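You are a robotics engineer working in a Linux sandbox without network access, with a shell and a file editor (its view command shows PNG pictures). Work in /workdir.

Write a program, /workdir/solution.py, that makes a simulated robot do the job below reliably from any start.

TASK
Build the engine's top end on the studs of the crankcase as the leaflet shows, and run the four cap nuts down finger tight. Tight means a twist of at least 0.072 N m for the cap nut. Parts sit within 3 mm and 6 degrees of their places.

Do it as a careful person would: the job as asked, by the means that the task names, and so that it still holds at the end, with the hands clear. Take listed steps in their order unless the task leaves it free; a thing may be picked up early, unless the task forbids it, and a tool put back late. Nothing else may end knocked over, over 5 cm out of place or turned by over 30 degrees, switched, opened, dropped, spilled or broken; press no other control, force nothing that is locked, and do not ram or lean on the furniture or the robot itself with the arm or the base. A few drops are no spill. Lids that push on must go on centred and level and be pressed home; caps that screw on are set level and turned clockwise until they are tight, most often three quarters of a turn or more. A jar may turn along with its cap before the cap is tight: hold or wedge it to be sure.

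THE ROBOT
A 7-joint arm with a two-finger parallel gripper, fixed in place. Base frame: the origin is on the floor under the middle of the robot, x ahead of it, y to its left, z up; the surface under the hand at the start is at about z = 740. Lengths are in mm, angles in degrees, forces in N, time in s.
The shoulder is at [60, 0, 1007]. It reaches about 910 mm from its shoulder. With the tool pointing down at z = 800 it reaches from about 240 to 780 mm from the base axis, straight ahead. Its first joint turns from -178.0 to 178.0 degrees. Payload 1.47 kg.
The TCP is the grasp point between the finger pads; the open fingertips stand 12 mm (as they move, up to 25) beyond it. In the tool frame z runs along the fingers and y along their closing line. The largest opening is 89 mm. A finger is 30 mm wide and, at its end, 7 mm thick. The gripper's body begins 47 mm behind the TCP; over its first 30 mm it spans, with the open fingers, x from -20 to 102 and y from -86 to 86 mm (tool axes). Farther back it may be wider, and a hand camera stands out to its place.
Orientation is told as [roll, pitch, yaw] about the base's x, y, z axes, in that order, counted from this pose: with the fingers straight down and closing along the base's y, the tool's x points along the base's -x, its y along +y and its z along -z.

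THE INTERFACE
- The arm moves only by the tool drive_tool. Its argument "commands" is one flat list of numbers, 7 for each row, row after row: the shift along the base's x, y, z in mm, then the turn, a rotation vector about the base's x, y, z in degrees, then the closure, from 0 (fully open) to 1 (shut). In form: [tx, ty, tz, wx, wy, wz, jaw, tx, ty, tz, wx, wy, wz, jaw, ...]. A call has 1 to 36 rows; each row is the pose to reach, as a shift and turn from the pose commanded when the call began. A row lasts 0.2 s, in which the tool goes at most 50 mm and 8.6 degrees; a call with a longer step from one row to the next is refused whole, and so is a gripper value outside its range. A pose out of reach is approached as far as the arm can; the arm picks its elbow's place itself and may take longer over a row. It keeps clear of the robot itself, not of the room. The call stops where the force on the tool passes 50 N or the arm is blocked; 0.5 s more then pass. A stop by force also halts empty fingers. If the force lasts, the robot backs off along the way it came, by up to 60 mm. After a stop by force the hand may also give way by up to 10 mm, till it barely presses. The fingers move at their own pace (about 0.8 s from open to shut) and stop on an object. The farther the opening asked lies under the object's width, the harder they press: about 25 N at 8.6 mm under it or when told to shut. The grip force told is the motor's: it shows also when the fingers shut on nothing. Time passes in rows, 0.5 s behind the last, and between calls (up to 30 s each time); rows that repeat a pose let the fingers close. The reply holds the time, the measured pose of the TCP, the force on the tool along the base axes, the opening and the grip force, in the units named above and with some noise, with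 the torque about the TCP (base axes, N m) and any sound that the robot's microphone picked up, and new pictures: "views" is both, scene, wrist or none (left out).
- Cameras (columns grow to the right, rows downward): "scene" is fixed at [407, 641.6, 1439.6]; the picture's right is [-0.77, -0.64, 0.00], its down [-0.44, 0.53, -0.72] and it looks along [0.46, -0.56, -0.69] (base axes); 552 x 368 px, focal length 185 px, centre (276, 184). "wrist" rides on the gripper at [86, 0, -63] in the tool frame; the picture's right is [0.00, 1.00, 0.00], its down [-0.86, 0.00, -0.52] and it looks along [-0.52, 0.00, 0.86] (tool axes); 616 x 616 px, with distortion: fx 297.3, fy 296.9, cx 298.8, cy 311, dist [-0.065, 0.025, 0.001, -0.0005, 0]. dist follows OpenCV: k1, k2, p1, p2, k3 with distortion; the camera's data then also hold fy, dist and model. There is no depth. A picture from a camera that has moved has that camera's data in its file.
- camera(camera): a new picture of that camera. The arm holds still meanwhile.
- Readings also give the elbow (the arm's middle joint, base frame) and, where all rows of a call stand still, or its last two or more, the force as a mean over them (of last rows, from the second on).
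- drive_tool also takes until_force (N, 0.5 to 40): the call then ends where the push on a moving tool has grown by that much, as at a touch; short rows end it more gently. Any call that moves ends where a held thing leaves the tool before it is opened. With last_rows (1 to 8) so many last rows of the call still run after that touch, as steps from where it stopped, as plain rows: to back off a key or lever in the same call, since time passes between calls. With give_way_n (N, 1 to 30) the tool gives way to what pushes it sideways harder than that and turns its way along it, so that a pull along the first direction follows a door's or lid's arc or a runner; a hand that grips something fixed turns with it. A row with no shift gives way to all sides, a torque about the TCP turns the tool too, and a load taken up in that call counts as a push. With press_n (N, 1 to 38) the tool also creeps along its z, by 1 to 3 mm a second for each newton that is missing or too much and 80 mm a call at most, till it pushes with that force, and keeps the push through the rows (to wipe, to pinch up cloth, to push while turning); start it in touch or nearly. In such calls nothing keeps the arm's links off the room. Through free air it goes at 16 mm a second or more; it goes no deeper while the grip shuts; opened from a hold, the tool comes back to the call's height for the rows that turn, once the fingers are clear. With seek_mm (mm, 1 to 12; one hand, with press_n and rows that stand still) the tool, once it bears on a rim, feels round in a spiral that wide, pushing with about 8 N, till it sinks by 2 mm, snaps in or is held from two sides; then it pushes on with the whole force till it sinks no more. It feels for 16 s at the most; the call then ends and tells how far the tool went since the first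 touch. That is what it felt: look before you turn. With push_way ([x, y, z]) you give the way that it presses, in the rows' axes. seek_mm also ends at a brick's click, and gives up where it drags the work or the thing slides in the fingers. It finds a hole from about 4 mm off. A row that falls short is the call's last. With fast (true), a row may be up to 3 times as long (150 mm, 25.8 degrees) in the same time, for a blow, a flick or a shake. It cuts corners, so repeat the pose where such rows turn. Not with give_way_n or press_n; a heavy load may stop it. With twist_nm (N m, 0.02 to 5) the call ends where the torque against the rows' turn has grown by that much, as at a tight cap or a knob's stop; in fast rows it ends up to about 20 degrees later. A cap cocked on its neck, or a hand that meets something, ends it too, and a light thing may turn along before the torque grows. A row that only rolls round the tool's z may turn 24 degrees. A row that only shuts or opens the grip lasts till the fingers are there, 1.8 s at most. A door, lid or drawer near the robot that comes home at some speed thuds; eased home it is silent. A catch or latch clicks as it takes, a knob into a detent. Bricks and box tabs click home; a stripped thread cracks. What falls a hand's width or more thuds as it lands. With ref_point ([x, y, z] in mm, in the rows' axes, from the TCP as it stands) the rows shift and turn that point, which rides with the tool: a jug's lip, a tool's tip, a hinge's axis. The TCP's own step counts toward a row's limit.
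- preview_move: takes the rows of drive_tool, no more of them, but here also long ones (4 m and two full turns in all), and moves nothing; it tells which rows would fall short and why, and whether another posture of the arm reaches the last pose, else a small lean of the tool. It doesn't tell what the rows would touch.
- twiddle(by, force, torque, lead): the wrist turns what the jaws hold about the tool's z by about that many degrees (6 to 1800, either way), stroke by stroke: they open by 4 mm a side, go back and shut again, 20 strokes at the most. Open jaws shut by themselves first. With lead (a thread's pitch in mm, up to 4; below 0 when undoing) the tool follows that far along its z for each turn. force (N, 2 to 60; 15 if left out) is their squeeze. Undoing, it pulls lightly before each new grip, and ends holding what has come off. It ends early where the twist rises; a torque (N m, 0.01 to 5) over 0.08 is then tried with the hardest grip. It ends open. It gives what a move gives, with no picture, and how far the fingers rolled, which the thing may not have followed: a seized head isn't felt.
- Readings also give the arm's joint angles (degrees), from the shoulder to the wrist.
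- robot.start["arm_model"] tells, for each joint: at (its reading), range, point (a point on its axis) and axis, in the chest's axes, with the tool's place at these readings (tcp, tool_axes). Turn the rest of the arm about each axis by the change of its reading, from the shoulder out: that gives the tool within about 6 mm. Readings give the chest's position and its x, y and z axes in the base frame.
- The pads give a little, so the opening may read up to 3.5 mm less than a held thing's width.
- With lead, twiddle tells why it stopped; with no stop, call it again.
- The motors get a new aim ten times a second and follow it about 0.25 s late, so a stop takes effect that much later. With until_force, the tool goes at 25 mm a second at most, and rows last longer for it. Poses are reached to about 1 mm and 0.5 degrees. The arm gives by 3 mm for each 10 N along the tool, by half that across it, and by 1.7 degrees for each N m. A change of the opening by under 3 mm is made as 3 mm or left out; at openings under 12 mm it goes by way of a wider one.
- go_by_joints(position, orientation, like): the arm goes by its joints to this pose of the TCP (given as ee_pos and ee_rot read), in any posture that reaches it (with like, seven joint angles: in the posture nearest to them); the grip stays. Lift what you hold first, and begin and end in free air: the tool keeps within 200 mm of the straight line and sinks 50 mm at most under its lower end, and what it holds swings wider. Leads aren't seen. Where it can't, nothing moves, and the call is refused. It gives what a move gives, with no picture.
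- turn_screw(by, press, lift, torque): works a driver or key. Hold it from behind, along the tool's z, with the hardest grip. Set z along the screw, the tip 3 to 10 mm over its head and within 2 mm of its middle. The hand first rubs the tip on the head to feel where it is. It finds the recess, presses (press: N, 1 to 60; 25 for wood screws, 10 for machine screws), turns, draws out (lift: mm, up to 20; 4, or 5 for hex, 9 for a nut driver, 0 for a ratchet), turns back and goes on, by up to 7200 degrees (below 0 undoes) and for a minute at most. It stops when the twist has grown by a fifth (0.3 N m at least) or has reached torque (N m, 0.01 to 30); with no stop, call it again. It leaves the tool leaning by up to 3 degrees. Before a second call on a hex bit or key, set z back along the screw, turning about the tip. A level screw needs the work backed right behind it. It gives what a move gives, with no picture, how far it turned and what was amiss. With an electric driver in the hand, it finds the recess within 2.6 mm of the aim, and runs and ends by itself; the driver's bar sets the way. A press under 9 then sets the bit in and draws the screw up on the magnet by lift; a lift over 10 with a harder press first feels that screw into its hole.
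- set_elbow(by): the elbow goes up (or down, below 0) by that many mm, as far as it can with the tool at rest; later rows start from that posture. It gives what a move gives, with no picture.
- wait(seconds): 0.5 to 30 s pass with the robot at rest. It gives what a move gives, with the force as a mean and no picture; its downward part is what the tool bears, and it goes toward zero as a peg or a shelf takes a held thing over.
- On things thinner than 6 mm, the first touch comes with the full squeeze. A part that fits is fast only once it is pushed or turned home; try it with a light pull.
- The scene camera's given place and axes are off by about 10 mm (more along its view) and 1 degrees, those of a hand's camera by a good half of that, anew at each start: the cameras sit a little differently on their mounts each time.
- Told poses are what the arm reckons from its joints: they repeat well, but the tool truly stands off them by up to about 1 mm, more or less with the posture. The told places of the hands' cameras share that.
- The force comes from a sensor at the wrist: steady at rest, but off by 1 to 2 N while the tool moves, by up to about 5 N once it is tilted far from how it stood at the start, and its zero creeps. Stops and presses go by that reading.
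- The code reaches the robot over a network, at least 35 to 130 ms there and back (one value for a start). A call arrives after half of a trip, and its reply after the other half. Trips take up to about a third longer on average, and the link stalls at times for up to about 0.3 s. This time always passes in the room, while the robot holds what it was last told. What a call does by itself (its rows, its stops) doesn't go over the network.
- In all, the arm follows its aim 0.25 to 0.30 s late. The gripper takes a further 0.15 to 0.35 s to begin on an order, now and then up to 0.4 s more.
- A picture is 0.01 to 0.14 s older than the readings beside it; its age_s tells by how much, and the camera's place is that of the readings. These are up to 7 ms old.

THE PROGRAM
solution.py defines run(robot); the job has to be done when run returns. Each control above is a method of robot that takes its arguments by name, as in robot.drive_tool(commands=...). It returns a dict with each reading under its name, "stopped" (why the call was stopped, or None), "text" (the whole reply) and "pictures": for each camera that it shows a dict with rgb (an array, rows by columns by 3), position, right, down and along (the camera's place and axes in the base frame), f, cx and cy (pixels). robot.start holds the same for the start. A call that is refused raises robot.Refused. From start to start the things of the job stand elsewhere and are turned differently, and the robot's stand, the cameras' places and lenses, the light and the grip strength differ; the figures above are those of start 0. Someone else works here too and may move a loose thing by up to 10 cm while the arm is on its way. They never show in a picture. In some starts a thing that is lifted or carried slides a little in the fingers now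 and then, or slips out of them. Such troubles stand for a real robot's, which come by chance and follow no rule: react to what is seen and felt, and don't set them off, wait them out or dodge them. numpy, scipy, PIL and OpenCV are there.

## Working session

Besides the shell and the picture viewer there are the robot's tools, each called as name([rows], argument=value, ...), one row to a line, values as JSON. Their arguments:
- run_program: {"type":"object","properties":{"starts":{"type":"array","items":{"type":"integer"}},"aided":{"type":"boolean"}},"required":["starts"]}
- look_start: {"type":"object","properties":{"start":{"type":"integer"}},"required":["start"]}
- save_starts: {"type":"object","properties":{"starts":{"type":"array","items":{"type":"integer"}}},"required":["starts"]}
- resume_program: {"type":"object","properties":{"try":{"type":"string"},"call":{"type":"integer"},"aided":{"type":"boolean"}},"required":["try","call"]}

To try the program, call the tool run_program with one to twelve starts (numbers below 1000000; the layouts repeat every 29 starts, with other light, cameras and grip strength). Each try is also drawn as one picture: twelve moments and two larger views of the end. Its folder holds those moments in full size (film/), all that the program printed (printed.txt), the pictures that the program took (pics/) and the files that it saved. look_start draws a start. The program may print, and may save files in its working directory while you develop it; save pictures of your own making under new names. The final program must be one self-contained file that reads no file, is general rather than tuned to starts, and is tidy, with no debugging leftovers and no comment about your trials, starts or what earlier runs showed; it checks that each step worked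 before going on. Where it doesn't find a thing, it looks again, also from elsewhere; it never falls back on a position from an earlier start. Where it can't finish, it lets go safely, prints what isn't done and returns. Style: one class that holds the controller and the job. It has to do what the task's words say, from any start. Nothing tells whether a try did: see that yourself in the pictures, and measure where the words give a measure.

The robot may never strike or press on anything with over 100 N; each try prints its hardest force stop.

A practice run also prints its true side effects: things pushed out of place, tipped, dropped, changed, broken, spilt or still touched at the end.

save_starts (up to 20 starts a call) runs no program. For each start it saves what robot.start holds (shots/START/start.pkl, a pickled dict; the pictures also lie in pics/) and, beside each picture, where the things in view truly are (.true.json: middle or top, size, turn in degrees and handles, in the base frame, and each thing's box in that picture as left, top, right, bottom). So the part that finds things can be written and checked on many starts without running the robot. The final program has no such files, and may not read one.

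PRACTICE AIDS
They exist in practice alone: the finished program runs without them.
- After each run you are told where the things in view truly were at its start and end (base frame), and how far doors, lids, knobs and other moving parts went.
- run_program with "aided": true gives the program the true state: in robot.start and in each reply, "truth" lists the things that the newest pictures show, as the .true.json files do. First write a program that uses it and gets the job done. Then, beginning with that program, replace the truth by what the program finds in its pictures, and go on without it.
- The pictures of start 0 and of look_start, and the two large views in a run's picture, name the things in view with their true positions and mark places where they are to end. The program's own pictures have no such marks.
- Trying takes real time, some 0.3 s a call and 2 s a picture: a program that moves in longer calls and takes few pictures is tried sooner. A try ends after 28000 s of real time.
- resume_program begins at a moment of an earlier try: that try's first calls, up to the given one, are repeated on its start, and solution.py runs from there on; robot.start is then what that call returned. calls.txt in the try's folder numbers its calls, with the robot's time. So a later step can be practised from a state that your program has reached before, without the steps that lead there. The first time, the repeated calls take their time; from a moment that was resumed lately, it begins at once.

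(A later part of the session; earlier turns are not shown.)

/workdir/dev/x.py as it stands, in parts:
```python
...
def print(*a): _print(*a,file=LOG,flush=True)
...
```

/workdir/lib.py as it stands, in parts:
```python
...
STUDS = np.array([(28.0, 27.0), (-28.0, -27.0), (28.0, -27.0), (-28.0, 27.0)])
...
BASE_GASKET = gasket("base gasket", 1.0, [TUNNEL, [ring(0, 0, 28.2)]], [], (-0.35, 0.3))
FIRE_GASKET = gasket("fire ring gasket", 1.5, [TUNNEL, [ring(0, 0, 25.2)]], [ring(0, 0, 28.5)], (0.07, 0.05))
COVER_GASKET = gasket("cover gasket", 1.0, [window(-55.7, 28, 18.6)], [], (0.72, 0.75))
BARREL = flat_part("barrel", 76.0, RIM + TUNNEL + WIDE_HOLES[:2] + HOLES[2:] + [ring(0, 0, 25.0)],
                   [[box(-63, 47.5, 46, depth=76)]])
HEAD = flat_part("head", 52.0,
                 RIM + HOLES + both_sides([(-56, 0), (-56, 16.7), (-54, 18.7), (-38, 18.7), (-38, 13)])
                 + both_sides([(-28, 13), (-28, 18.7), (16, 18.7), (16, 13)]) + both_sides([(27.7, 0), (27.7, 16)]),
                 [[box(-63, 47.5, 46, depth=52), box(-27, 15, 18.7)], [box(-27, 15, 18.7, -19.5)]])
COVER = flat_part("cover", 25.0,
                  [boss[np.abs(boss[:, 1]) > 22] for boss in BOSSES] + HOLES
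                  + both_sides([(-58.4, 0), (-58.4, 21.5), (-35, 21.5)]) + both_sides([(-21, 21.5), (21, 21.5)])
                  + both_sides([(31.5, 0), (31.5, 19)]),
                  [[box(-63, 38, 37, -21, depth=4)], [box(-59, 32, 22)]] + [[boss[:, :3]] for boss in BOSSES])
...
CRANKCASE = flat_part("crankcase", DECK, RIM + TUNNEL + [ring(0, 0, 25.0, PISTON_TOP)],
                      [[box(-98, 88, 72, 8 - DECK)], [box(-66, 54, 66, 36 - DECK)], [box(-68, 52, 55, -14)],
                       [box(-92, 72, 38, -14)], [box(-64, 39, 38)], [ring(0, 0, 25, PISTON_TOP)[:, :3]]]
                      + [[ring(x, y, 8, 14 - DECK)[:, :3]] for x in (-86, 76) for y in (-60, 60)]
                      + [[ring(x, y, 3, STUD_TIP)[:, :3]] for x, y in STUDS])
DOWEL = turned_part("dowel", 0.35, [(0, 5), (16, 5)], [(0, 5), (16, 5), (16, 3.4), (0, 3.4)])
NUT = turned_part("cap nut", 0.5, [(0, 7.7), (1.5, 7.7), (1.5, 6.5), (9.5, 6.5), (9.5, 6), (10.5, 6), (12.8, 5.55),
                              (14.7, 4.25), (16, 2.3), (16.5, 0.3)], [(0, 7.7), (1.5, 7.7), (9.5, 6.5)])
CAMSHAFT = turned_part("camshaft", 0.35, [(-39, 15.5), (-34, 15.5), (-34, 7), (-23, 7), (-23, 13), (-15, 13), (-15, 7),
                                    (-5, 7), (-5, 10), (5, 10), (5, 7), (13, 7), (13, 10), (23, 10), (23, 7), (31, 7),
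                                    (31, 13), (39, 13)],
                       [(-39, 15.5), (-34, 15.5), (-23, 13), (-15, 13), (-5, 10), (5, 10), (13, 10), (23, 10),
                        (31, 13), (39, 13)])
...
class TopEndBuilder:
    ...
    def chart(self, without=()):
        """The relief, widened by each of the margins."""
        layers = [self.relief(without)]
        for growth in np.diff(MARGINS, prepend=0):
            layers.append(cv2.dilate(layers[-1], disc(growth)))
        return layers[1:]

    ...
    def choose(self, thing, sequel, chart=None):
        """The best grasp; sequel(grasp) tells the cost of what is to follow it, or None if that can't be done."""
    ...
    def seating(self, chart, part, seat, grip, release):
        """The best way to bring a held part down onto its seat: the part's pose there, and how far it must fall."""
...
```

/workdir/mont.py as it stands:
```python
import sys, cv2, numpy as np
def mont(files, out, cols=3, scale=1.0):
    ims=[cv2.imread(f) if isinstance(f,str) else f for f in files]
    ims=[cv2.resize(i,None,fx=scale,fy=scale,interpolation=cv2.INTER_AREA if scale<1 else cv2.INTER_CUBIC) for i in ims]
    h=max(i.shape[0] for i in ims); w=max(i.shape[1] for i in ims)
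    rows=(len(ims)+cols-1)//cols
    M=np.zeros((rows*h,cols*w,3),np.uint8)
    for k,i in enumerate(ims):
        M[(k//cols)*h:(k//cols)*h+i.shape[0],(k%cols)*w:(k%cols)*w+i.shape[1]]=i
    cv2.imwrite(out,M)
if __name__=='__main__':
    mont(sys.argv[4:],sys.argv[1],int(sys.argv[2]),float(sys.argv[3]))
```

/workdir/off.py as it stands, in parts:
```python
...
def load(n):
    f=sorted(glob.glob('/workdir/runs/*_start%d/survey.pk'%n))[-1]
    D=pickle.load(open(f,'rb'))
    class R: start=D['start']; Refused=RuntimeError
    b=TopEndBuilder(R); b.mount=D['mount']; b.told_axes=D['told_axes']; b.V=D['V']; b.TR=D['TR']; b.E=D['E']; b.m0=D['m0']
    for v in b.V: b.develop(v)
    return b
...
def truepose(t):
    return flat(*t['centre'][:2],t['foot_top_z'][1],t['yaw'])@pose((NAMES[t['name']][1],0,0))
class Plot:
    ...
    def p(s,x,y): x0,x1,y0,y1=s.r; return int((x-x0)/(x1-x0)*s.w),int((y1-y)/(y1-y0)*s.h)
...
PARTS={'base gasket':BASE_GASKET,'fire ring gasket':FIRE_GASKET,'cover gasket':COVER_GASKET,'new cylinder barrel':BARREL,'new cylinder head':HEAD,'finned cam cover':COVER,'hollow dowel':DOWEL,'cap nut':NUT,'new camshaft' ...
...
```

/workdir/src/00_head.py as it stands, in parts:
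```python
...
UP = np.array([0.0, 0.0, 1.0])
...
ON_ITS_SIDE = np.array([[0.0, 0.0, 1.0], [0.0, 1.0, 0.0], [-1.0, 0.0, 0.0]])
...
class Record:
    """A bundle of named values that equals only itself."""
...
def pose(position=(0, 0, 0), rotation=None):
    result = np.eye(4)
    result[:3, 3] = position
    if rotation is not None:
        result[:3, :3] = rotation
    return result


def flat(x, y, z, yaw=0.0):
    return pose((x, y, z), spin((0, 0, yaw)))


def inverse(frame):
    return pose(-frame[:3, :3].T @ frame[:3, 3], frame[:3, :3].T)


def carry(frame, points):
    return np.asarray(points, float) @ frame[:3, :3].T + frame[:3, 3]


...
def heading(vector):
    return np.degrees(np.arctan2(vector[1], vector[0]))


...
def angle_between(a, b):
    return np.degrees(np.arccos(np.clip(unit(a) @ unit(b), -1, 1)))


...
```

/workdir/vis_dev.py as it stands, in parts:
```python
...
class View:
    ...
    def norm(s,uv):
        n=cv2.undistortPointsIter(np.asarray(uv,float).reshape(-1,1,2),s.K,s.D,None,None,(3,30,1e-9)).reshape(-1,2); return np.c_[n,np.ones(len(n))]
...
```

```bash
cd /workdir; cat src/55_travel.py src/60_grasps.py; cat dev/survey.py; cat /tmp/cam.py; cat mk.sh par.sh last.sh; ls /tmp/full*.pk
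```

```text
    # ------------------------------------------------------------------ getting about

    def ascent(self, tool, joints, height):
        """Steps from a pose up toward a height, drawn sideways only as far as the arm's reach demands."""
        way = [Record(tool=tool, joints=joints, drawn=False)]
        outward = unit((tool[:3, 3] - self.shoulder) * (1, 1, 0))
        while (last := way[-1]).tool[2, 3] < height - 0.5:
            for pull in (0, -6, -12, 8, -20, -30, 20):
                tool = shifted(last.tool, UP * min(25, height - last.tool[2, 3]) + pull * outward)
                if (joints := self.posture(tool, last.joints, 0.7)) is not None:
                    way.append(Record(tool=tool, joints=joints, drawn=last.drawn or pull != 0))
                    break
            else:
                break
        return way

    # ------------------------------------------------------------------ choosing a grasp

    @staticmethod
    def pinch(point, rotation, on_pad, opening, hold, cost, squeeze=0.0):
        """A grasp that puts a spot of the pads, given as (x, distance from the tips), at a point."""
        tool = pose(point - rotation @ (on_pad[0], 0, tip_reach(hold) - on_pad[1]), rotation)
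        return Record(tool=tool, opening=opening, hold=hold, squeeze=squeeze, cost=cost)

    def grasps(self, thing):
        """All the ways to take a thing, with what speaks against each as its cost."""
        part, frame, axes = thing.part, thing.pose, thing.pose[:3, :3]
        if part.tint:
            for side, lean in itertools.product((0, 180), (0, 20, 35, 39, -20, -35, -45, -55)):
                corner = carry(frame, bearing(side) * 27 * np.sign(lean) - 4.5 * UP if lean else (-5, 0, -4.5))
                yield self.pinch(corner, axes @ attitude(side, lean), (15 * np.sign(lean), 0), 84, 74, abs(lean) / 30, 71)
        elif part is COVER:
            for side in (0, 180):
                yield self.pinch(carry(frame, (-3, 0, 0)), axes @ attitude(side), (0, 16), 62, 44, side / 360)
        elif part.profile is None:
            x, y, opening, hold = (0, 33, 37, 25.6) if part is BARREL else (-6, 32.3, 38, 26.8)
            for side, wall in itertools.product((0, 180), (1, -1)):
                yield self.pinch(carry(frame, (x, wall * y, 0)), axes @ attitude(side), (0, 17), opening, hold, side / 360)
        elif part is CAMSHAFT:
            level = spin((0, 0, heading(axes[:, 2]))) @ spin((0, angle_between(axes[:, 2], UP) - 90, 0))
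            for side, lean, roll in itertools.product((0, 180), (0, 15, -15, 30, -30), (0, 10, -10, 20, -20)):
                yield self.pinch(carry(frame, (0, 0, 9)), level @ attitude(side, lean, roll), (0, 6), 32, 21,
                                 side / 360 + abs(lean) / 10 + abs(roll) / 7)
        elif abs(axes[2, 2]) > 0.7:
            yield from self.standing_grasps(thing)
        else:
            yield from self.lying_grasps(thing)

    def standing_grasps(self, thing):
        """Grasps of a dowel or nut that stands on either end; the lower corners of the pads just clear its footing."""
        part, upright = thing.part, thing.pose[2, 2] > 0
        foot = carry(thing.pose, (0, 0, 0 if upright else part.height))
        hold = 10 if part is DOWEL else 13 if upright else 15.5
        for side, lean in itertools.product(range(0, 360, 15), (0, 12, -12, 24, -24, 30, -30, 36, -40, -50)):
            sine = np.sin(np.radians(abs(lean)))
            edge = 3.5 + 4 * sine if upright else 9.0
            x = np.sign(lean) * np.clip(15 - (edge - 1.2) / max(sine, 0.1), 0, 9)
            edge = max(edge, 1.2 + (15 - abs(x)) * sine)
            for opening in (hold + 13, hold + 7):
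                yield self.pinch(foot + edge * UP, attitude(side, lean), (x, 0), opening, hold,
                                 abs(lean) / 20 + (hold + 13 - opening) / 4)

    def lying_grasps(self, thing):
        """Grasps of a dowel or nut on its side: across its axis, or end to end."""
        part, radius = thing.part, thing.part.profile[0, 1]
        across = carry(thing.pose, (0, 0, 1 if part is NUT else part.height / 2))
        for turn, lean in itertools.product((0, 180, 90, 270), (0, 15, -15, 25, -25, 35, -35, -45, -55)):
            point, hold = (self.middle(part, thing.pose), part.height) if turn % 180 else (across, 2 * radius)
            sine, cosine = np.sin(np.radians(abs(lean))), np.cos(np.radians(lean))
            depth = min(4.0, radius - 2)
            x = np.sign(lean) * np.clip(15 - (radius - 1.2 - depth * cosine) / max(sine, 0.1), 0, 11)
            point = point + UP * max(0.0, (15 - abs(x)) * sine * (lean != 0) + depth * cosine + 1.2 - radius)
            for opening in (hold + 12, hold + 6):
                yield self.pinch(point, attitude(heading(thing.pose[:3, 2]) + turn, lean), (x, depth), opening, hold,
                                 abs(lean) / 40 + (hold + 12 - opening) / 4 + turn % 180 / 90)

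    def room(self, chart, tool, widths):
        """The highest level of margins that the hand keeps at a pose, or -1."""
        for level in range(4):
            if min(self.leeway(chart, tool, width, level) for width in widths) < 0:
                return level - 1
        return 3

    def reachable(self, chart, tool, width):
        """Whether the arm can come straight down to a pose, and get there from above the studs."""
        joints = self.posture(tool)
        if joints is None or self.leeway(chart, tool, width, 0, joints) < 0:
            return False
        way = self.ascent(tool, joints, self.bench + CRUISE)
        return len(way) > 1 and not way[1].drawn and way[-1].tool[2, 3] > self.bench + CRUISE - 1 and all(
            self.leeway(chart, step.tool, width, 1, step.joints) >= 0 for step in way if step.drawn)

    def choose(self, thing, sequel, chart=None):
        """The best grasp; sequel(grasp) tells the cost of what is to follow it, or None if that can't be done."""
        chart, options, best = chart or self.chart([thing]), [], None
        for grasp in self.grasps(thing):
            room = self.room(chart, grasp.tool, (grasp.opening, grasp.hold))
            if room >= 0:
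                grasp.grip = inverse(grasp.tool) @ thing.pose
                grasp.cost += (3.0, 1.2, 0.4, 0.0)[room]
                grasp.cost += 4 * sum(np.all(np.less(gap(grasp.tool, tool), (12, 25))) for tool in self.failed)
                options.append(grasp)
        for grasp in sorted(options, key=lambda grasp: grasp.cost):
            if best and grasp.cost >= best.cost:
                break
            if self.posture(grasp.tool) is not None and (more := sequel(grasp)) is not None:
                grasp.cost += more
                if (not best or grasp.cost < best.cost) and self.reachable(chart, grasp.tool, grasp.opening):
                    best = grasp
        return best

    def seating(self, chart, part, seat, grip, release):
        """The best way to bring a held part down onto its seat: the part's pose there, and how far it must fall."""
        entry = self.entry_height(part, seat)
        best = None
        for turn in range(0, 360, 15) if part in (DOWEL, NUT) else (0,):
            target = seat @ flat(0, 0, 0, turn)
            above = shifted(target, entry * UP) @ inverse(grip)
            falls = [max(0.0, entry - self.leeway(chart, above, release, level)) for level in (0, 1)]
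            cost = falls[0] / 12 + min(falls[1] - falls[0], 20) / 30
            if falls[0] > entry - 6 or best and cost >= best.cost:
                continue
            low = shifted(target, falls[0] * UP) @ inverse(grip)
            joints = self.posture(shifted(above, 20 * UP))
            if joints is not None and (lower := self.posture(low, joints)) is not None:
                cost += abs(joints[6]) / 200
                if (not best or cost < best.cost) and self.leeway(chart, low, release, 0, lower) > -0.1:
                    best = Record(target=target, fall=falls[0], entry=entry, cost=cost)
        return best

    def entry_height(self, part, seat):
        """How far over its seat a part is when it meets the studs' tips."""
        if part is CAMSHAFT:
            return 25.0
        return self.engine[2, 3] + STUD_TIP - seat[2, 3] + (part.height if part.profile is None else 0)


import pickle, time
LOG=open("log.txt","w")
_print=print
def print(*a): _print(*a,file=LOG,flush=True)
def run(robot):
    b=TopEndBuilder(robot); t0=time.time(); V=[]; TR={}
    def shot(tag):
        v=b.snap(); v.tag=tag; v.q=b.joints; V.append(v)
        for t in b.reply.get('truth',[]): TR[(t['name'],tuple(t['centre']))]=t
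        return v
    def goto(T):
        q=b.solve(T)
        if q is None or abs(q[6])>168 or q[3]<8 or q[3]>170 or q[5]<10: return False
        try: b.swing(T,q); return True
        except robot.Refused as e: print('refused',e); return False
    shot('start'); S=b.shoulder*[1,1,0]
    az0=heading(b.tool[:3,3]-S)
    for az in (az0-35,az0,az0+35):
        print(goto(b.camera_pose(S+bearing(az)*450+UP*1230,az+25,8)),b.joints); shot('over')
    P=b.lattice(flat(450,100,748),500,760,4); red=np.zeros(P.shape[:2]); n=np.zeros(P.shape[:2])
    for v in V:
        im,ok=b.rectify(v,P); im=im.astype(float)+5
        red+=ok&(im[...,0]>2.2*im[...,1])&(im[...,1]<1.4*im[...,2]); n+=ok
    red=np.minimum(1,2*red/np.maximum(n,1)).astype(np.float32); best=(-1,)
    for yaw in range(0,180,3):
        L=np.abs(b.lattice(flat(0,0,0,-yaw),140,140,4)); d=np.maximum(L[...,0]-93,L[...,1]-72)
        K=((d<0)&(d>-22))*1.-((d>6)&(d<25))*1.
        sc=cv2.filter2D(red,-1,K.astype(np.float32)); k=np.unravel_index(sc.argmax(),sc.shape)
        if sc[k]>best[0]: best=(sc[k],P[k],yaw)
    _,c,yaw=best
    if bearing(yaw+90)@(c-S)<0: yaw-=180
    E=flat(c[0],c[1],740,yaw); E=shifted(E,E[:3,0]*5); print('engine',best[0],E[:3,3],yaw)
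    for k,(X,Y) in enumerate([(-255,-130),(-255,130),(-85,130),(-85,-130),(85,-130),(85,130),(255,130),(255,-130)]):
        eye=carry(E,(X,Y,385)); done=False
        for pull in (0,40,80,120,160,200):
            az=heading(eye-S); e=eye-bearing(az)*pull
            for ds in np.array((70,40,100,10))*(1 if k%2 else -1):
                if goto(b.camera_pose(e,az+ds,8)): done=True; break
            if done: break
        print(X,Y,pull,ds,b.joints); shot('survey')
    top=carry(E,(0,0,300)); az=heading(top-S)
    for ds in (-135,-45,45,135):
        print(goto(pose(top,attitude(az+ds))),b.joints); shot('stud')
    m0=b.mount.copy(); n=b.calibrate(V); D=inverse(m0)@b.mount; print('cal',n,D[:3,3],turn_of(D))
    pickle.dump(dict(V=V,TR=list(TR.values()),E=E,m0=m0,mount=b.mount,told_axes=b.told_axes,arm=b.arm,start={k:v for k,v in robot.start.items() if k!='pictures'}),open('survey.pk','wb'))
    print(time.time()-t0)
import sys; sys.path.insert(0,'/workdir')
from off import *
import os
np.set_printoptions(precision=1,suppress=True,linewidth=200)
def world(n):
    b=load(n); b.area=b.E; b.ground=np.full((2*AREA[1]+1,2*AREA[0]+1),740,np.float32)
    ext=np.abs(carry(pose(rotation=b.E[:3,:3]),corners((-400,-330,0),(400,330,0)))).max(0)[:2]
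    b.zone=Record(frame=b.E,half=(400,320)); f='/tmp/things%d.pk'%n
    P={p.name:p for p in list(PARTS.values())+[CRANKCASE]}
    if not os.path.exists(f):
        E,sh=b.fit_part(b.V[-4:],CRANKCASE,shifted(b.E,UP*100),(6,6,1,.1,.1,3),(12,8,5,3,2))
        b.things=[Record(part=CRANKCASE,pose=E)]
        for part in (BLOCK,RACK,BARREL,HEAD,COVER)+GASKETS: b.things+=b.detect(b.V[4:],part,b.zone)
        pickle.dump([(t.part.name,t.pose) for t in b.things],open(f,'wb'))
    b.things=[Record(part=P[k],pose=p) for k,p in pickle.load(open(f,'rb'))]
    return b
if __name__=='__main__':
  for n in map(int,sys.argv[1:]):
    b=world(n); V=b.V[4:]; s='%d'%n
    for part,cnt in ((CAMSHAFT,1),(NUT,4),(DOWEL,4)):
        part.least=.2; t0=time.time(); F=b.detect(V,part,b.zone,cnt+2); b.things+=F[:cnt]; s+=' | %.0fs'%(time.time()-t0)
        for t in F:
            d,q=compare(b,t,b.TR); d=np.linalg.norm(d)
            s+=' %.2f'%t.score+('' if d<2.5 else '(%.0f)'%d if d<15 else 'F')
            if part is NUT and d<15 and abs(angle_between(t.pose[:3,2],UP)-q['tilt'])>15: s+='T'
    print(s)
    b.chart_clutter(b.V); H=b.relief()
    P={p.name:p for p in list(PARTS.values())+[CRANKCASE]}
    pickle.dump(([(t.part.name,t.pose) for t in b.things],b.ground,b.bench_top),open('/tmp/full%d.pk'%n,'wb'))
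    cv2.imwrite('/workdir/v/map%d.png'%n,cv2.applyColorMap(np.clip(np.sqrt(H-740)*16,0,255).astype(np.uint8),cv2.COLORMAP_TURBO)[::-1])
#!/bin/bash
cd /workdir; cat src/[0-9]*.py > lib.py; cp lib.py solution.py
for f in "$@"; do cat dev/$f >> solution.py; done
python3 -m py_compile solution.py
par () 
{ 
    ( python3 "$@" 0 1 2 3 4 5 6 7 > /tmp/o1 2>&1 & python3 "$@" 8 10 12 14 16 17 18 19 > /tmp/o2 2>&1;
    wait );
    cat /tmp/o1 /tmp/o2
}
#!/bin/bash
d=$(ls -d /workdir/runs/* | tail -1); echo $d; cat $d/log.txt | sed 's/stop None None None//; s/the force on the tool changed.*//' | cut -c1-${1:-150}
/tmp/full0.pk
/tmp/full1.pk
/tmp/full10.pk
/tmp/full12.pk
/tmp/full14.pk
/tmp/full16.pk
/tmp/full17.pk
/tmp/full18.pk
/tmp/full19.pk
/tmp/full2.pk
/tmp/full3.pk
/tmp/full4.pk
/tmp/full5.pk
/tmp/full6.pk
/tmp/full7.pk
/tmp/full8.pk
```

```bash
cd /workdir; cat off.py; cat dev/x.py
```

```text
import pickle,glob,sys,time,importlib
from lib import *
import lib
np.set_printoptions(precision=2,suppress=True,linewidth=200)
from mont import mont
def load(n):
    f=sorted(glob.glob('/workdir/runs/*_start%d/survey.pk'%n))[-1]
    D=pickle.load(open(f,'rb'))
    class R: start=D['start']; Refused=RuntimeError
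    b=TopEndBuilder(R); b.mount=D['mount']; b.told_axes=D['told_axes']; b.V=D['V']; b.TR=D['TR']; b.E=D['E']; b.m0=D['m0']
    for v in b.V: b.develop(v)
    return b
def have(): return sorted({int(f.split('start')[1].split('/')[0]) for f in glob.glob('/workdir/runs/*/survey.pk')})
def save(name,rgb): cv2.imwrite('/workdir/v/'+name+'.png',np.ascontiguousarray(rgb[:,:,::-1]))
def tile(ims,cols):
    ims=list(ims)
    h=max(i.shape[0] for i in ims); w=max(i.shape[1] for i in ims)
    ims=[np.pad(i,((0,h-i.shape[0]),(0,w-i.shape[1]),(0,0))) for i in ims]
    while len(ims)%cols: ims.append(np.zeros_like(ims[0]))
    return np.vstack([np.hstack(ims[k:k+cols]) for k in range(0,len(ims),cols)])
def oldview(b,f):
    D=pickle.load(open(f,'rb')); p=D['pic']
    told=Rotation.from_matrix(np.array([p['right'],p['down'],p['along']]).T).as_matrix()
    tool=pose(D['ee_pos'],Rotation.from_euler('xyz',D['ee_rot'],degrees=True).as_matrix()@TOOL_DOWN)
    lens=np.array([[p['f'],0,p['cx']],[0,p['fy'],p['cy']],[0,0,1]])
    return b.develop(Record(rgb=np.ascontiguousarray(p['rgb']),lens=lens,dist=np.array(p['dist'],float),told=pose(tool[:3,3],told),tool=tool,width=D['width']))
def rect(b,v,F,hx,hy,step=.2,grid=10):
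    P=b.lattice(F,hx,hy,step); im=b.sample(v.rgb,b.project(v,P),cv2.INTER_CUBIC).copy()
    if grid:
        for x in np.arange(-(hx//grid)*grid,hx,grid):
            for y in np.arange(-(hy//grid)*grid,hy,grid): cv2.circle(im,(int(round((x+hx)/step)),int(round((y+hy)/step))),2 if x or y else 4,(0,255,255),-1)
    return im[::-1]
def draw(b,v,P,im=None,col=(255,0,255),sc=1):
    im=cv2.resize(v.rgb,None,fx=sc,fy=sc,interpolation=cv2.INTER_CUBIC) if im is None else im
    for p in b.project(v,P):
        cv2.circle(im,tuple(np.round(((p+.5)*sc-.5)*16).astype(int).tolist()),12,col,-1,cv2.LINE_AA,4)
    return im
NAMES={'base gasket':(BASE_GASKET,12.4),'fire ring gasket':(FIRE_GASKET,12.4),'cover gasket':(COVER_GASKET,12.4),'new cylinder barrel':(BARREL,7.9),'new cylinder head':(HEAD,7.9),'finned cam cover':(COVER,12.4)}
def truepose(t):
    return flat(*t['centre'][:2],t['foot_top_z'][1],t['yaw'])@pose((NAMES[t['name']][1],0,0))
class Plot:
    def __init__(s,x0,x1,y0,y1,w=500,h=400,g=.2):
        s.r=(x0,x1,y0,y1); s.im=np.full((h,w,3),255,np.uint8); s.w,s.h=w,h
        for x in np.arange(np.ceil(x0/g)*g,x1,g): a=s.p(x,y0); cv2.line(s.im,(a[0],0),(a[0],h),(220,)*3); cv2.putText(s.im,'%.1f'%x,(a[0],h-3),0,.35,(0,0,0))
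        for y in np.arange(np.ceil(y0/g)*g,y1,g): a=s.p(x0,y); cv2.line(s.im,(0,a[1]),(w,a[1]),(220,)*3); cv2.putText(s.im,'%.1f'%y,(0,a[1]),0,.35,(0,0,0))
    def p(s,x,y): x0,x1,y0,y1=s.r; return int((x-x0)/(x1-x0)*s.w),int((y1-y)/(y1-y0)*s.h)
    def dots(s,X,Y,c):
        for x,y in zip(X,Y): cv2.circle(s.im,s.p(x,y),1,c,-1)
PARTS={'base gasket':BASE_GASKET,'fire ring gasket':FIRE_GASKET,'cover gasket':COVER_GASKET,'new cylinder barrel':BARREL,'new cylinder head':HEAD,'finned cam cover':COVER,'hollow dowel':DOWEL,'cap nut':NUT,'new camshaft':CAMSHAFT,'dowel block':BLOCK,'gasket rest':RACK}
def truecentre(b,t):
    if t.part.profile is not None: return b.middle(t.part,t.pose)
    off={BARREL.name:7.9,HEAD.name:7.9,BLOCK.name:0,RACK.name:0}.get(t.part.name,12.4)
    return carry(t.pose,(-off,0,-t.part.height/2))
def compare(b,t,TR):
    c=truecentre(b,t); T=[q for q in TR if PARTS.get(q['name']) is t.part]
    if not T: return None,None
    q=min(T,key=lambda q:np.linalg.norm(q['centre']-c)); return c-q['centre'],q


import pickle, time
LOG=open("log.txt","w")
_print=print
np.set_printoptions(precision=1,suppress=True,linewidth=200)
def print(*a): _print(*a,file=LOG,flush=True)
E0=flat(479.75,200.5,0,-90.)
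class X(TopEndBuilder):
    def __init__(s,robot):
        if 'arm_model' not in robot.start: robot.start['arm_model']=pickle.load(open('/workdir/shots/0/start.pkl','rb'))['arm_model']
        super().__init__(robot)
        st=pickle.load(open('/workdir/shots/0/start.pkl','rb'))
        s.arm.tool=pose(st['ee_pos'],TOOL_DOWN); s.arm.at=np.array(st['arm_model']['at'])
        s.E=E0; s.n=0; D=pickle.load(open('/workdir/runs/009_start0/survey.pk','rb')); s.mount=D['mount']; s.told_axes=D['told_axes']
    def T(s,X,Y,z,side=0,lean=0,roll=0,at=(0,0,0)):
        R=s.E[:3,:3]@attitude(side,lean,roll); return pose(carry(s.E,(X,Y,z))-R@np.array(at,float),R)
    def st(s,tag=''):
        L=inverse(s.E)@s.tool
        print(tag,'t',s.reply['t'],'tcp',L[:3,3],'F',s.E[:3,:3].T@s.force,'M',np.round(s.E[:3,:3].T@s.reply['ft_torque'],3).tolist(),'w',s.width,s.reply['gripper_force'],'stop',s.reply['stopped'],s.reply.get('sound'),s.reply.get('sounds'))
    def over(s,T,hi):
        top=shifted(T,UP*max(0,hi-T[2,3]))
        while s.solve(top) is None: top=shifted(top,-10*unit((top[:3,3]-s.shoulder)*[1,1,0]))
        return top
    def hop(s,T,hi=1065,pace=30):
        if s.tool[2,3]<hi-5: s.glide(s.over(s.aim,hi),pace)
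        top=s.over(T,hi); q=s.solve(top)
        s.swing(top,q); s.settle(T)
    def arc(s,T,hi=1065,pace=25):
        if s.tool[2,3]<hi-5: s.glide(s.over(s.aim,hi),pace)
        top=s.over(T,hi); q0=s.joints.copy(); q1=s.solve(top)
        n=int(max(np.abs(q1-q0).max()/4,np.linalg.norm(top[:3,3]-s.tool[:3,3])/pace))+2
        off=s.tool[:3,3]-s.forward(q0)[0][:3,3]
        s.follow([shifted(s.forward(q0+(q1-q0)*k/n)[0],off*(1-k/n)) for k in range(1,n+1)]); s.settle(T,pace)
    def truth(s,*names,save=None):
        s.pause(views='both'); seen={}
        for t in s.reply.get('truth',[]): seen[(t['name'],tuple(t['centre']))]=t
        for t in seen.values():
            if any(n in t['name'] for n in names): print('  ',t['name'],carry(inverse(s.E),t['centre']),'yaw',t['yaw'],'tilt',t['tilt'],t['foot_top_z'])
        if save: cv2.imwrite(save+'.png',s.reply['pictures']['wrist']['rgb'][:,:,::-1])
        return list(seen.values())
    def keep(s,name):
        v=s.snap(); v.truth=s.reply.get('truth'); pickle.dump(v,open(name+'.pk','wb')); cv2.imwrite(name+'.png',v.rgb[:,:,::-1]); return v
    def creep(s,d,n,tag='',lim=12):
        for k in range(n):
            s.drive([np.r_[d,0,0,0]]*3); s.st(tag)
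            if np.linalg.norm(s.force-s.zero)>lim: break
    def tare(s):
        s.pause(3); s.zero=s.force.copy(); s.st('tare')
    def thread(s,T,depth=10,tag='thread'):
        s.tare(); s.glide(shifted(T,-UP*depth),1,until_force=5); s.st(tag)
        if s.reply['stopped']:
            s.creep((0,0,-0.8),6,'creep',lim=8)
    def dowel(b,p,stud,side,lean,zrel,pickside=None):
        R=b.E[:3,:3]@attitude(side if pickside is None else pickside,lean); tip=tip_reach(10)
        zed=741+15*np.sin(np.radians(lean)) if lean else 748
        at=np.array([0,0,tip]); G=pose(np.r_[p,zed]-R@at,R)
        b.set_width(24); b.hop(shifted(G,UP*30)); b.settle(G,10); b.set_width(0); b.st('shut')
        b.glide(shifted(G,UP*30),8); up=zed-740
        T=b.T(*stud,993.5+up+3,side,lean,at=at); b.arc(T); b.keep('dow%d_%d'%(stud[0],zrel))
        b.thread(T,12)
        if np.linalg.norm(b.force-b.zero)>5:
            b.pause(3,press_n=8,seek_mm=3,push_way=[0,0,-1]); b.st('seek'); print(b.reply['text'][-400:])
        b.glide(shifted(b.aim,UP*(b.T(*stud,zrel+up,side,lean,at=at)[2,3]-b.tool[2,3])),8,until_force=6); b.st('down')
        b.set_width(18); b.st('open'); b.truth('dowel')
        b.glide(shifted(b.aim,UP*(1060-b.tool[2,3])),30)
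    def inhand(b,part,guess,name):
        v=b.keep(name); F,sh=b.fit_casting([v],part,b.tool@guess,[3,3,3,5,5,3],(10,6,4,2,2)); D=inverse(b.tool@guess)@F
        print('inhand',name,np.round(D[:3,3],2).tolist(),np.round(turn_of(D),2).tolist(),round(sh,2)); return inverse(b.tool)@F
    def steps(b,T,n,d=1.5,lim=5,tag='step',quiet=False):
        for k in range(1,n+1):
            b.glide(shifted(T,-UP*d*k)); 
            if not quiet: b.st(tag)
            if np.linalg.norm(b.force-b.zero)>lim: break
        if quiet: b.st(tag)
    def locate(b,part,P,name,side=0,up=95):
        T=P@pose((-20,0,up),attitude(side,-5)); b.hop(T); v=b.keep(name); P2,sh=b.fit_casting([v],part,P,[3,3,1,.3,.3,3]); print(name,round(sh,2),(inverse(P)@P2)[:3,3],turn_of(inverse(P)@P2))
        return flat(P2[0,3],P2[1,3],P[2,3],heading(P2[:3,0]))
```

View /workdir/start0/pics/000_scene.png

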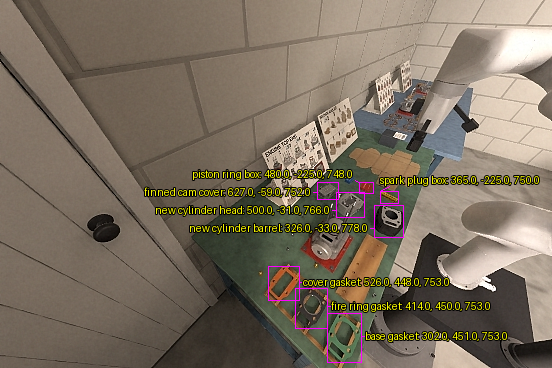

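```bash
cd /workdir; python3 mont.py v/m.png 4 0.36 v/map{0,1,2,3,4,5,6,7,8,10,12,14,16,17,18,19}.png; ls runs | tail -5
```

```text
023_start0
024_start0
025_start0
026_start0
027_start0
```

View /workdir/v/m.png

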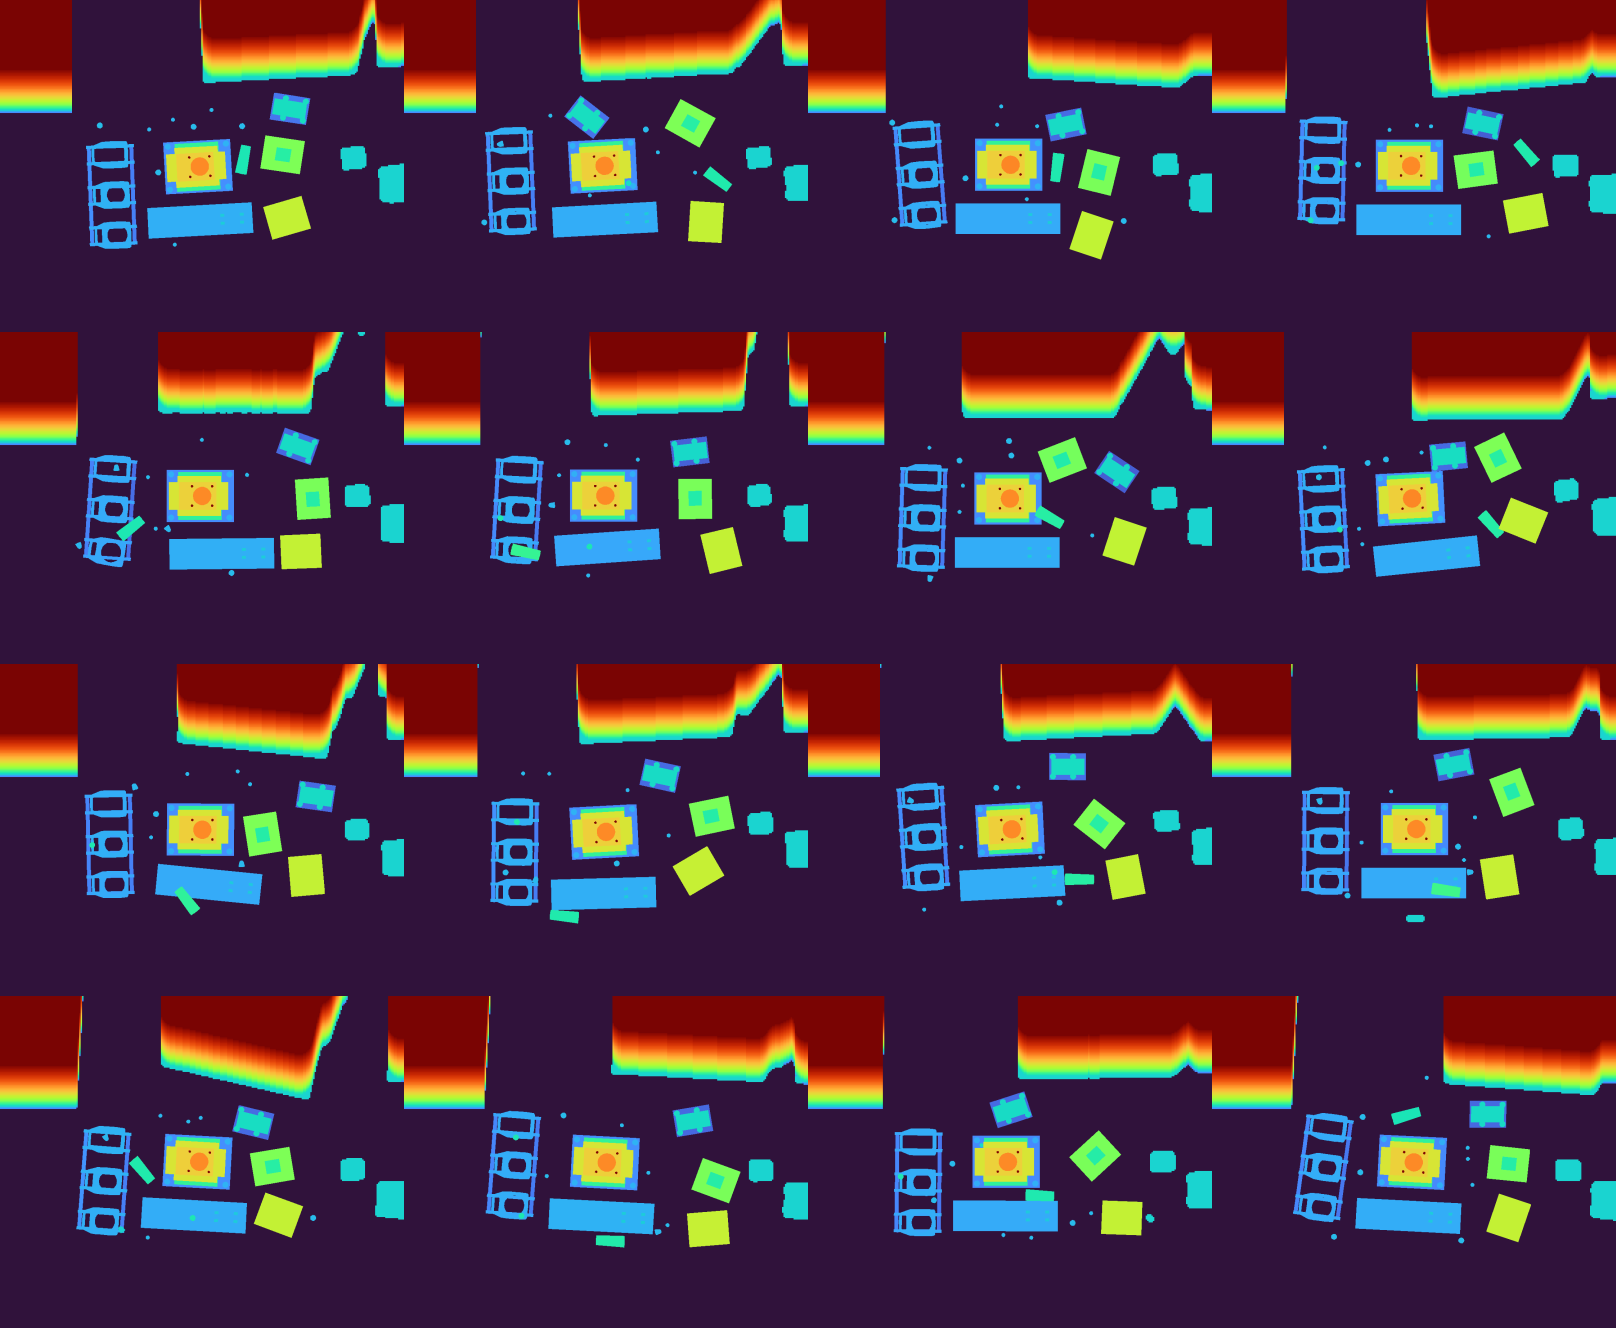

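```bash
cd /workdir; ./mk.sh; cat > /tmp/feas.py <<'EOF'
import sys; sys.path.insert(0,'/workdir'); sys.path.insert(0,'/tmp')
from off import *
np.set_printoptions(precision=1,suppress=True,linewidth=200)
P={p.name:p for p in list(PARTS.values())+[CRANKCASE]}
def full(n):
    b=load(n); b.area=b.E
    T,b.ground,b.bench_top=pickle.load(open('/tmp/full%d.pk'%n,'rb'))
    b.things=[Record(part=P[k],pose=p) for k,p in T]; b.engine=b.things[0].pose; b.failed=[]
    return b
STEPS=[(DOWEL,pose((*STUDS[0],-8))),(DOWEL,pose((*STUDS[1],-8))),(BASE_GASKET,pose((0,0,1))),(BARREL,pose((0,0,65))),
 (DOWEL,pose((*STUDS[0],57))),(DOWEL,pose((*STUDS[1],57))),(FIRE_GASKET,pose((0,0,66.5))),(HEAD,pose((0,0,118.5))),
 (CAMSHAFT,pose((-14.3,0,118),ON_ITS_SIDE)),(COVER_GASKET,pose((0,0,119.5))),(COVER,pose((0,0,144.5)))]+[(NUT,pose((*s,144.5))) for s in STUDS]
if __name__=='__main__':
  for n in map(int,sys.argv[1:]):
    b=full(n); done=[]; out='%2d r%3.0f|'%(n,np.linalg.norm((b.engine[:3,3]-b.shoulder)[:2])); t0=time.time()
    for part,seat in STEPS:
        seat=b.engine@seat; best=None
        C=[t for t in b.things if t.part is part and t not in done]
        for t in C:
            ch=b.chart([t])
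            def seq(g):
                if part is NUT: return 0 if angle_between(g.grip[:3,2],-UP)<15 else None
                g.seat=b.seating(ch,part,seat,g.grip,g.hold+8); return g.seat and g.seat.cost
            g=b.choose(t,seq,ch)
            if g and (not best or g.cost<best[0].cost): best=(g,t)
        if best:
            g,t=best; lean=np.degrees(np.arcsin(g.tool[2,0]))
            out+=' %s%.0f/%.0f/%.1f'%(part.name[0]+part.name[-1],-lean,g.seat.fall if part is not NUT else 0,g.cost)
        else:
            t=C[0]; out+=' [%s r%.0f]'%(part.name,np.linalg.norm((t.pose[:3,3]-b.shoulder)[:2]))
        t.pose=seat; done.append(t)
    print(out,'%.0fs'%(time.time()-t0),flush=True)
EOF
timeout 550 python3 /tmp/feas.py 0
```

```text
 0 r465| dl36/31/5.0 dl36/31/5.2 bt35/0/2.5 bl0/37/3.7 dl-0/24/2.1 dl30/8/2.4 ft35/1/2.6 hd0/0/0.6 ct2/10/3.3 ct-0/1/0.8 cr0/0/0.6 ct-0/0/0.0 ct12/0/0.6 ct-12/0/0.6 ct12/0/3.6 84s
```

```bash
cd /workdir; . ./par.sh; export OMP_NUM_THREADS=1; timeout 570 bash -c '. ./par.sh; par /tmp/feas.py'; cat /tmp/o1 /tmp/o2 | head -0
```

```text
 0 r465| dl36/31/5.0 dl36/31/5.2 bt35/0/2.5 bl0/37/3.7 dl-0/24/2.1 dl30/8/2.4 ft35/1/2.6 hd0/0/0.6 ct2/10/3.3 ct-0/1/0.8 cr0/0/0.6 ct-0/0/0.0 ct12/0/0.6 ct-12/0/0.6 ct12/0/3.6 81s
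 1 r493| dl36/31/5.3 dl-40/34/5.4 bt35/0/2.6 bl0/37/3.5 dl-0/24/2.5 [dowel r404] ft-45/2/2.6 hd0/0/0.4 ct3/7/1.0 ct-0/1/0.9 [cover r624] ct12/0/0.6 [cap nut r382] [cap nut r470] [cap nut r561] 42s
 2 r524| dl36/31/5.4 dl30/42/5.5 bt35/0/2.5 bl0/37/3.7 dl24/8/2.8 [dowel r419] ft-0/30/3.4 hd-0/0/0.6 ct-1/10/3.2 ct-20/2/1.6 cr-0/0/0.6 ct-0/0/0.0 ct12/0/0.6 [cap nut r613] [cap nut r798] 39s
 3 r493| dl36/31/5.0 dl-40/35/5.4 bt-45/0/3.1 bl0/37/3.7 dl30/7/2.2 dl12/23/2.7 ft-0/30/3.4 hd0/0/0.5 ct4/14/2.3 ct-0/1/0.9 cr0/0/0.5 ct-0/0/0.0 ct-0/0/0.0 ct-0/0/0.0 ct-0/0/0.0 40s
 4 r473| dl36/31/5.0 dl-40/34/5.3 bt39/0/2.9 bl-1/37/3.6 dl30/7/2.1 dl-0/24/2.5 ft34/1/2.7 hd-0/0/0.5 [camshaft r455] ct-0/1/0.9 cr-0/0/0.5 [cap nut r614] [cap nut r259] [cap nut r413] [cap nut r521] 62s
 5 r580| dl36/31/5.1 dl36/31/5.4 bt-45/0/3.0 [barrel r287] dl-0/24/2.5 dl-50/8/4.8 ft-20/28/3.9 hd0/0/0.7 ct6/7/1.7 [cover gasket r798] cr0/0/0.7 ct-0/0/0.0 [cap nut r761] [cap nut r670] [cap nut r778] 51s
 6 r546| dl24/48/6.1 dl-40/34/5.3 [base gasket r279] bl0/37/3.4 dl-0/24/2.1 dl-0/24/2.2 ft39/1/2.3 hd0/0/1.1 ct7/8/1.3 ct0/1/0.8 [cover r809] ct-0/0/0.0 ct-0/0/0.0 ct12/0/0.6 [cap nut r242] 63s
 7 r432| dl30/42/5.2 dl-40/35/5.4 bt35/0/2.5 bl-0/37/3.7 dl-0/24/2.1 dl-40/7/3.2 ft35/1/2.6 hd0/0/0.5 ct3/12/2.2 ct-0/1/0.9 cr0/0/0.9 ct-0/0/0.0 ct12/0/0.6 ct12/0/0.6 [cap nut r607] 46s
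 8 r472| dl36/31/5.0 dl-40/34/5.3 bt35/0/2.5 bl0/37/3.6 dl-0/24/2.1 dl-0/25/2.2 ft38/1/2.1 hd-0/0/0.5 [camshaft r289] ct0/1/0.9 cr0/0/0.5 ct-0/0/0.0 ct12/0/0.6 [cap nut r372] [cap nut r628] 64s
10 r487| dl36/31/5.0 dl-40/34/5.4 bt-45/0/3.2 bl0/37/3.6 dl-0/24/2.1 dl-0/24/2.1 ft0/30/3.5 hd0/0/0.4 [camshaft r286] ct-20/2/4.3 cr0/0/0.4 ct-0/0/0.0 ct-0/0/0.4 [cap nut r399] [cap nut r408] 72s
12 r565| dl-0/89/7.6 dl-40/34/5.3 bt35/0/2.7 bl0/37/3.4 dl12/23/2.8 dl-40/8/4.1 ft-45/2/2.5 hd-0/0/0.3 ct7/7/0.8 ct0/1/0.8 [cover r790] ct12/0/0.6 ct-12/0/1.8 ct12/0/3.6 [cap nut r540] 32s
14 r580| dl-40/34/5.6 dl-30/39/5.8 bt-45/0/3.0 bl1/37/3.8 dl-0/24/2.5 dl24/18/3.1 ft-20/28/3.9 hd-0/0/0.7 [camshaft r404] [cover gasket r812] cr0/0/0.7 ct-0/0/0.4 [cap nut r395] [cap nut r636] [cap nut r839] 31s
16 r473| dl36/31/5.0 dl36/31/5.3 bt35/0/2.5 bl0/37/3.6 dl-0/24/2.1 dl30/8/2.4 ft35/1/2.6 hd-0/0/0.5 ct-2/14/3.9 ct-0/1/0.9 cr-0/0/0.5 ct-0/0/0.0 ct-0/0/0.0 [cap nut r616] [cap nut r366] 69s
17 r596| dl-0/89/7.5 dl-40/34/5.4 bt35/0/2.7 bl-1/37/3.5 dl-0/24/2.5 dl30/7/3.8 ft-45/2/2.5 [head r751] ct3/7/3.9 ct20/2/4.1 [cover r817] ct-0/0/0.0 ct-0/0/0.0 ct-0/0/0.0 [cap nut r535] 40s
18 r604| dl12/87/8.6 dl-40/37/5.4 bt35/0/2.7 [barrel r758] dl-50/51/7.8 [dowel r605] ft-45/2/2.5 [head r791] [camshaft r595] ct-0/1/0.8 [cover r740] ct-0/0/0.0 ct-0/0/0.0 ct-0/0/0.0 ct12/0/3.6 16s
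19 r589| dl-40/34/5.6 dl-40/36/5.8 bt-45/0/3.1 bl0/37/3.7 dl-0/24/2.1 dl30/8/3.6 ft-0/30/3.3 hd-0/0/0.6 ct16/10/2.9 [cover gasket r781] cr0/0/0.6 ct-0/0/0.0 ct-0/0/0.0 ct-0/0/1.2 [cap nut r763] 48s
```

```bash
cd /workdir; cat > /tmp/tab.py <<'EOF'
import sys; sys.path.insert(0,'/workdir')
from off import *
import json
for n in range(20):
    T={}
    for f in glob.glob('/workdir/shots/%d/pics/*.true.json'%n)+glob.glob('/workdir/shots/%d/*.true.json'%n):
        J=json.load(open(f)); J=J if isinstance(J,list) else J.get('things',J)
        for t in J: T[t['name']]=t
    if n==0: print(list(T))
    e=[t for k,t in T.items() if 'crank' in k or 'engine' in k]
    s='%2d '%n
    for k in ('new cylinder barrel','new cylinder head','finned cam cover','cover gasket'):
        if k not in T: s+=' | ?'; continue
        t=T[k]; F=truepose(t); d=np.array([60,0,F[2,3]])-F[:3,3]; r=np.linalg.norm(d)
        s+=' | %s r%3.0f dir%4.0f'%(k[-6:],r,heading(F[:3,:3].T@d))
        if e: E=flat(*e[0]['centre'],e[0]['yaw']); s+=' (%4.0f,%4.0f)'%tuple(carry(inverse(E),F[:3,3])[:2])
    print(s)
EOF
python3 /tmp/tab.py
```

```text
['new cylinder barrel', 'new cylinder head', 'finned cam cover', 'base gasket', 'fire ring gasket', 'cover gasket', 'hollow dowel', 'new camshaft', 'cap nut', 'spark plug box', 'piston ring box']
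 0  | barrel r271 dir-112 | r head r440 dir -83 |  cover r569 dir -85 | gasket r638 dir -46
 1  | barrel r523 dir 132 | r head r698 dir -93 |  cover r624 dir 122 | gasket r562 dir -79
 2  | barrel r302 dir-169 | r head r477 dir-173 |  cover r602 dir -99 | gasket r722 dir -56
 3  | barrel r374 dir  53 | r head r462 dir-103 |  cover r588 dir -84 | gasket r685 dir -55
 4  | barrel r392 dir-128 | r head r522 dir -33 |  cover r644 dir -91 | gasket r615 dir -58
 5  | barrel r287 dir-178 | r head r445 dir-161 |  cover r569 dir 101 | gasket r798 dir -35
 6  | barrel r738 dir 133 | r head r717 dir  26 |  cover r810 dir  72 | gasket r494 dir-102
 7  | barrel r398 dir  85 | r head r534 dir -39 |  cover r530 dir  88 | gasket r593 dir -55
 8  | barrel r424 dir 141 | r head r466 dir -24 |  cover r619 dir  74 | gasket r618 dir -62
 9  | barrel r432 dir -24 | r head r621 dir -98 |  cover r666 dir-174 | gasket r718 dir -58
10  | barrel r442 dir  28 | r head r593 dir  51 |  cover r657 dir -90 | gasket r601 dir -63
11  | barrel r486 dir-134 | r head r475 dir 126 |  cover r632 dir 154 | gasket r543 dir -72
12  | barrel r727 dir 106 | r head r743 dir  78 |  cover r790 dir  53 | gasket r554 dir-104
13  | barrel r575 dir-101 | r head r720 dir-108 |  cover r676 dir 101 | gasket r680 dir -65
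14  | barrel r340 dir-159 | r head r547 dir 174 |  cover r665 dir -76 | gasket r812 dir -38
15  | barrel r420 dir-124 | r head r555 dir -95 |  cover r697 dir  81 | gasket r679 dir -69
16  | barrel r380 dir-102 | r head r496 dir-122 |  cover r595 dir  93 | gasket r597 dir -58
17  | barrel r668 dir-153 | r head r752 dir  59 |  cover r818 dir  41 | gasket r629 dir -90
18  | barrel r758 dir-152 | r head r791 dir 177 |  cover r741 dir-139 | gasket r556 dir-102
19  | barrel r405 dir-168 | r head r548 dir -90 |  cover r683 dir -90 | gasket r781 dir -48
```

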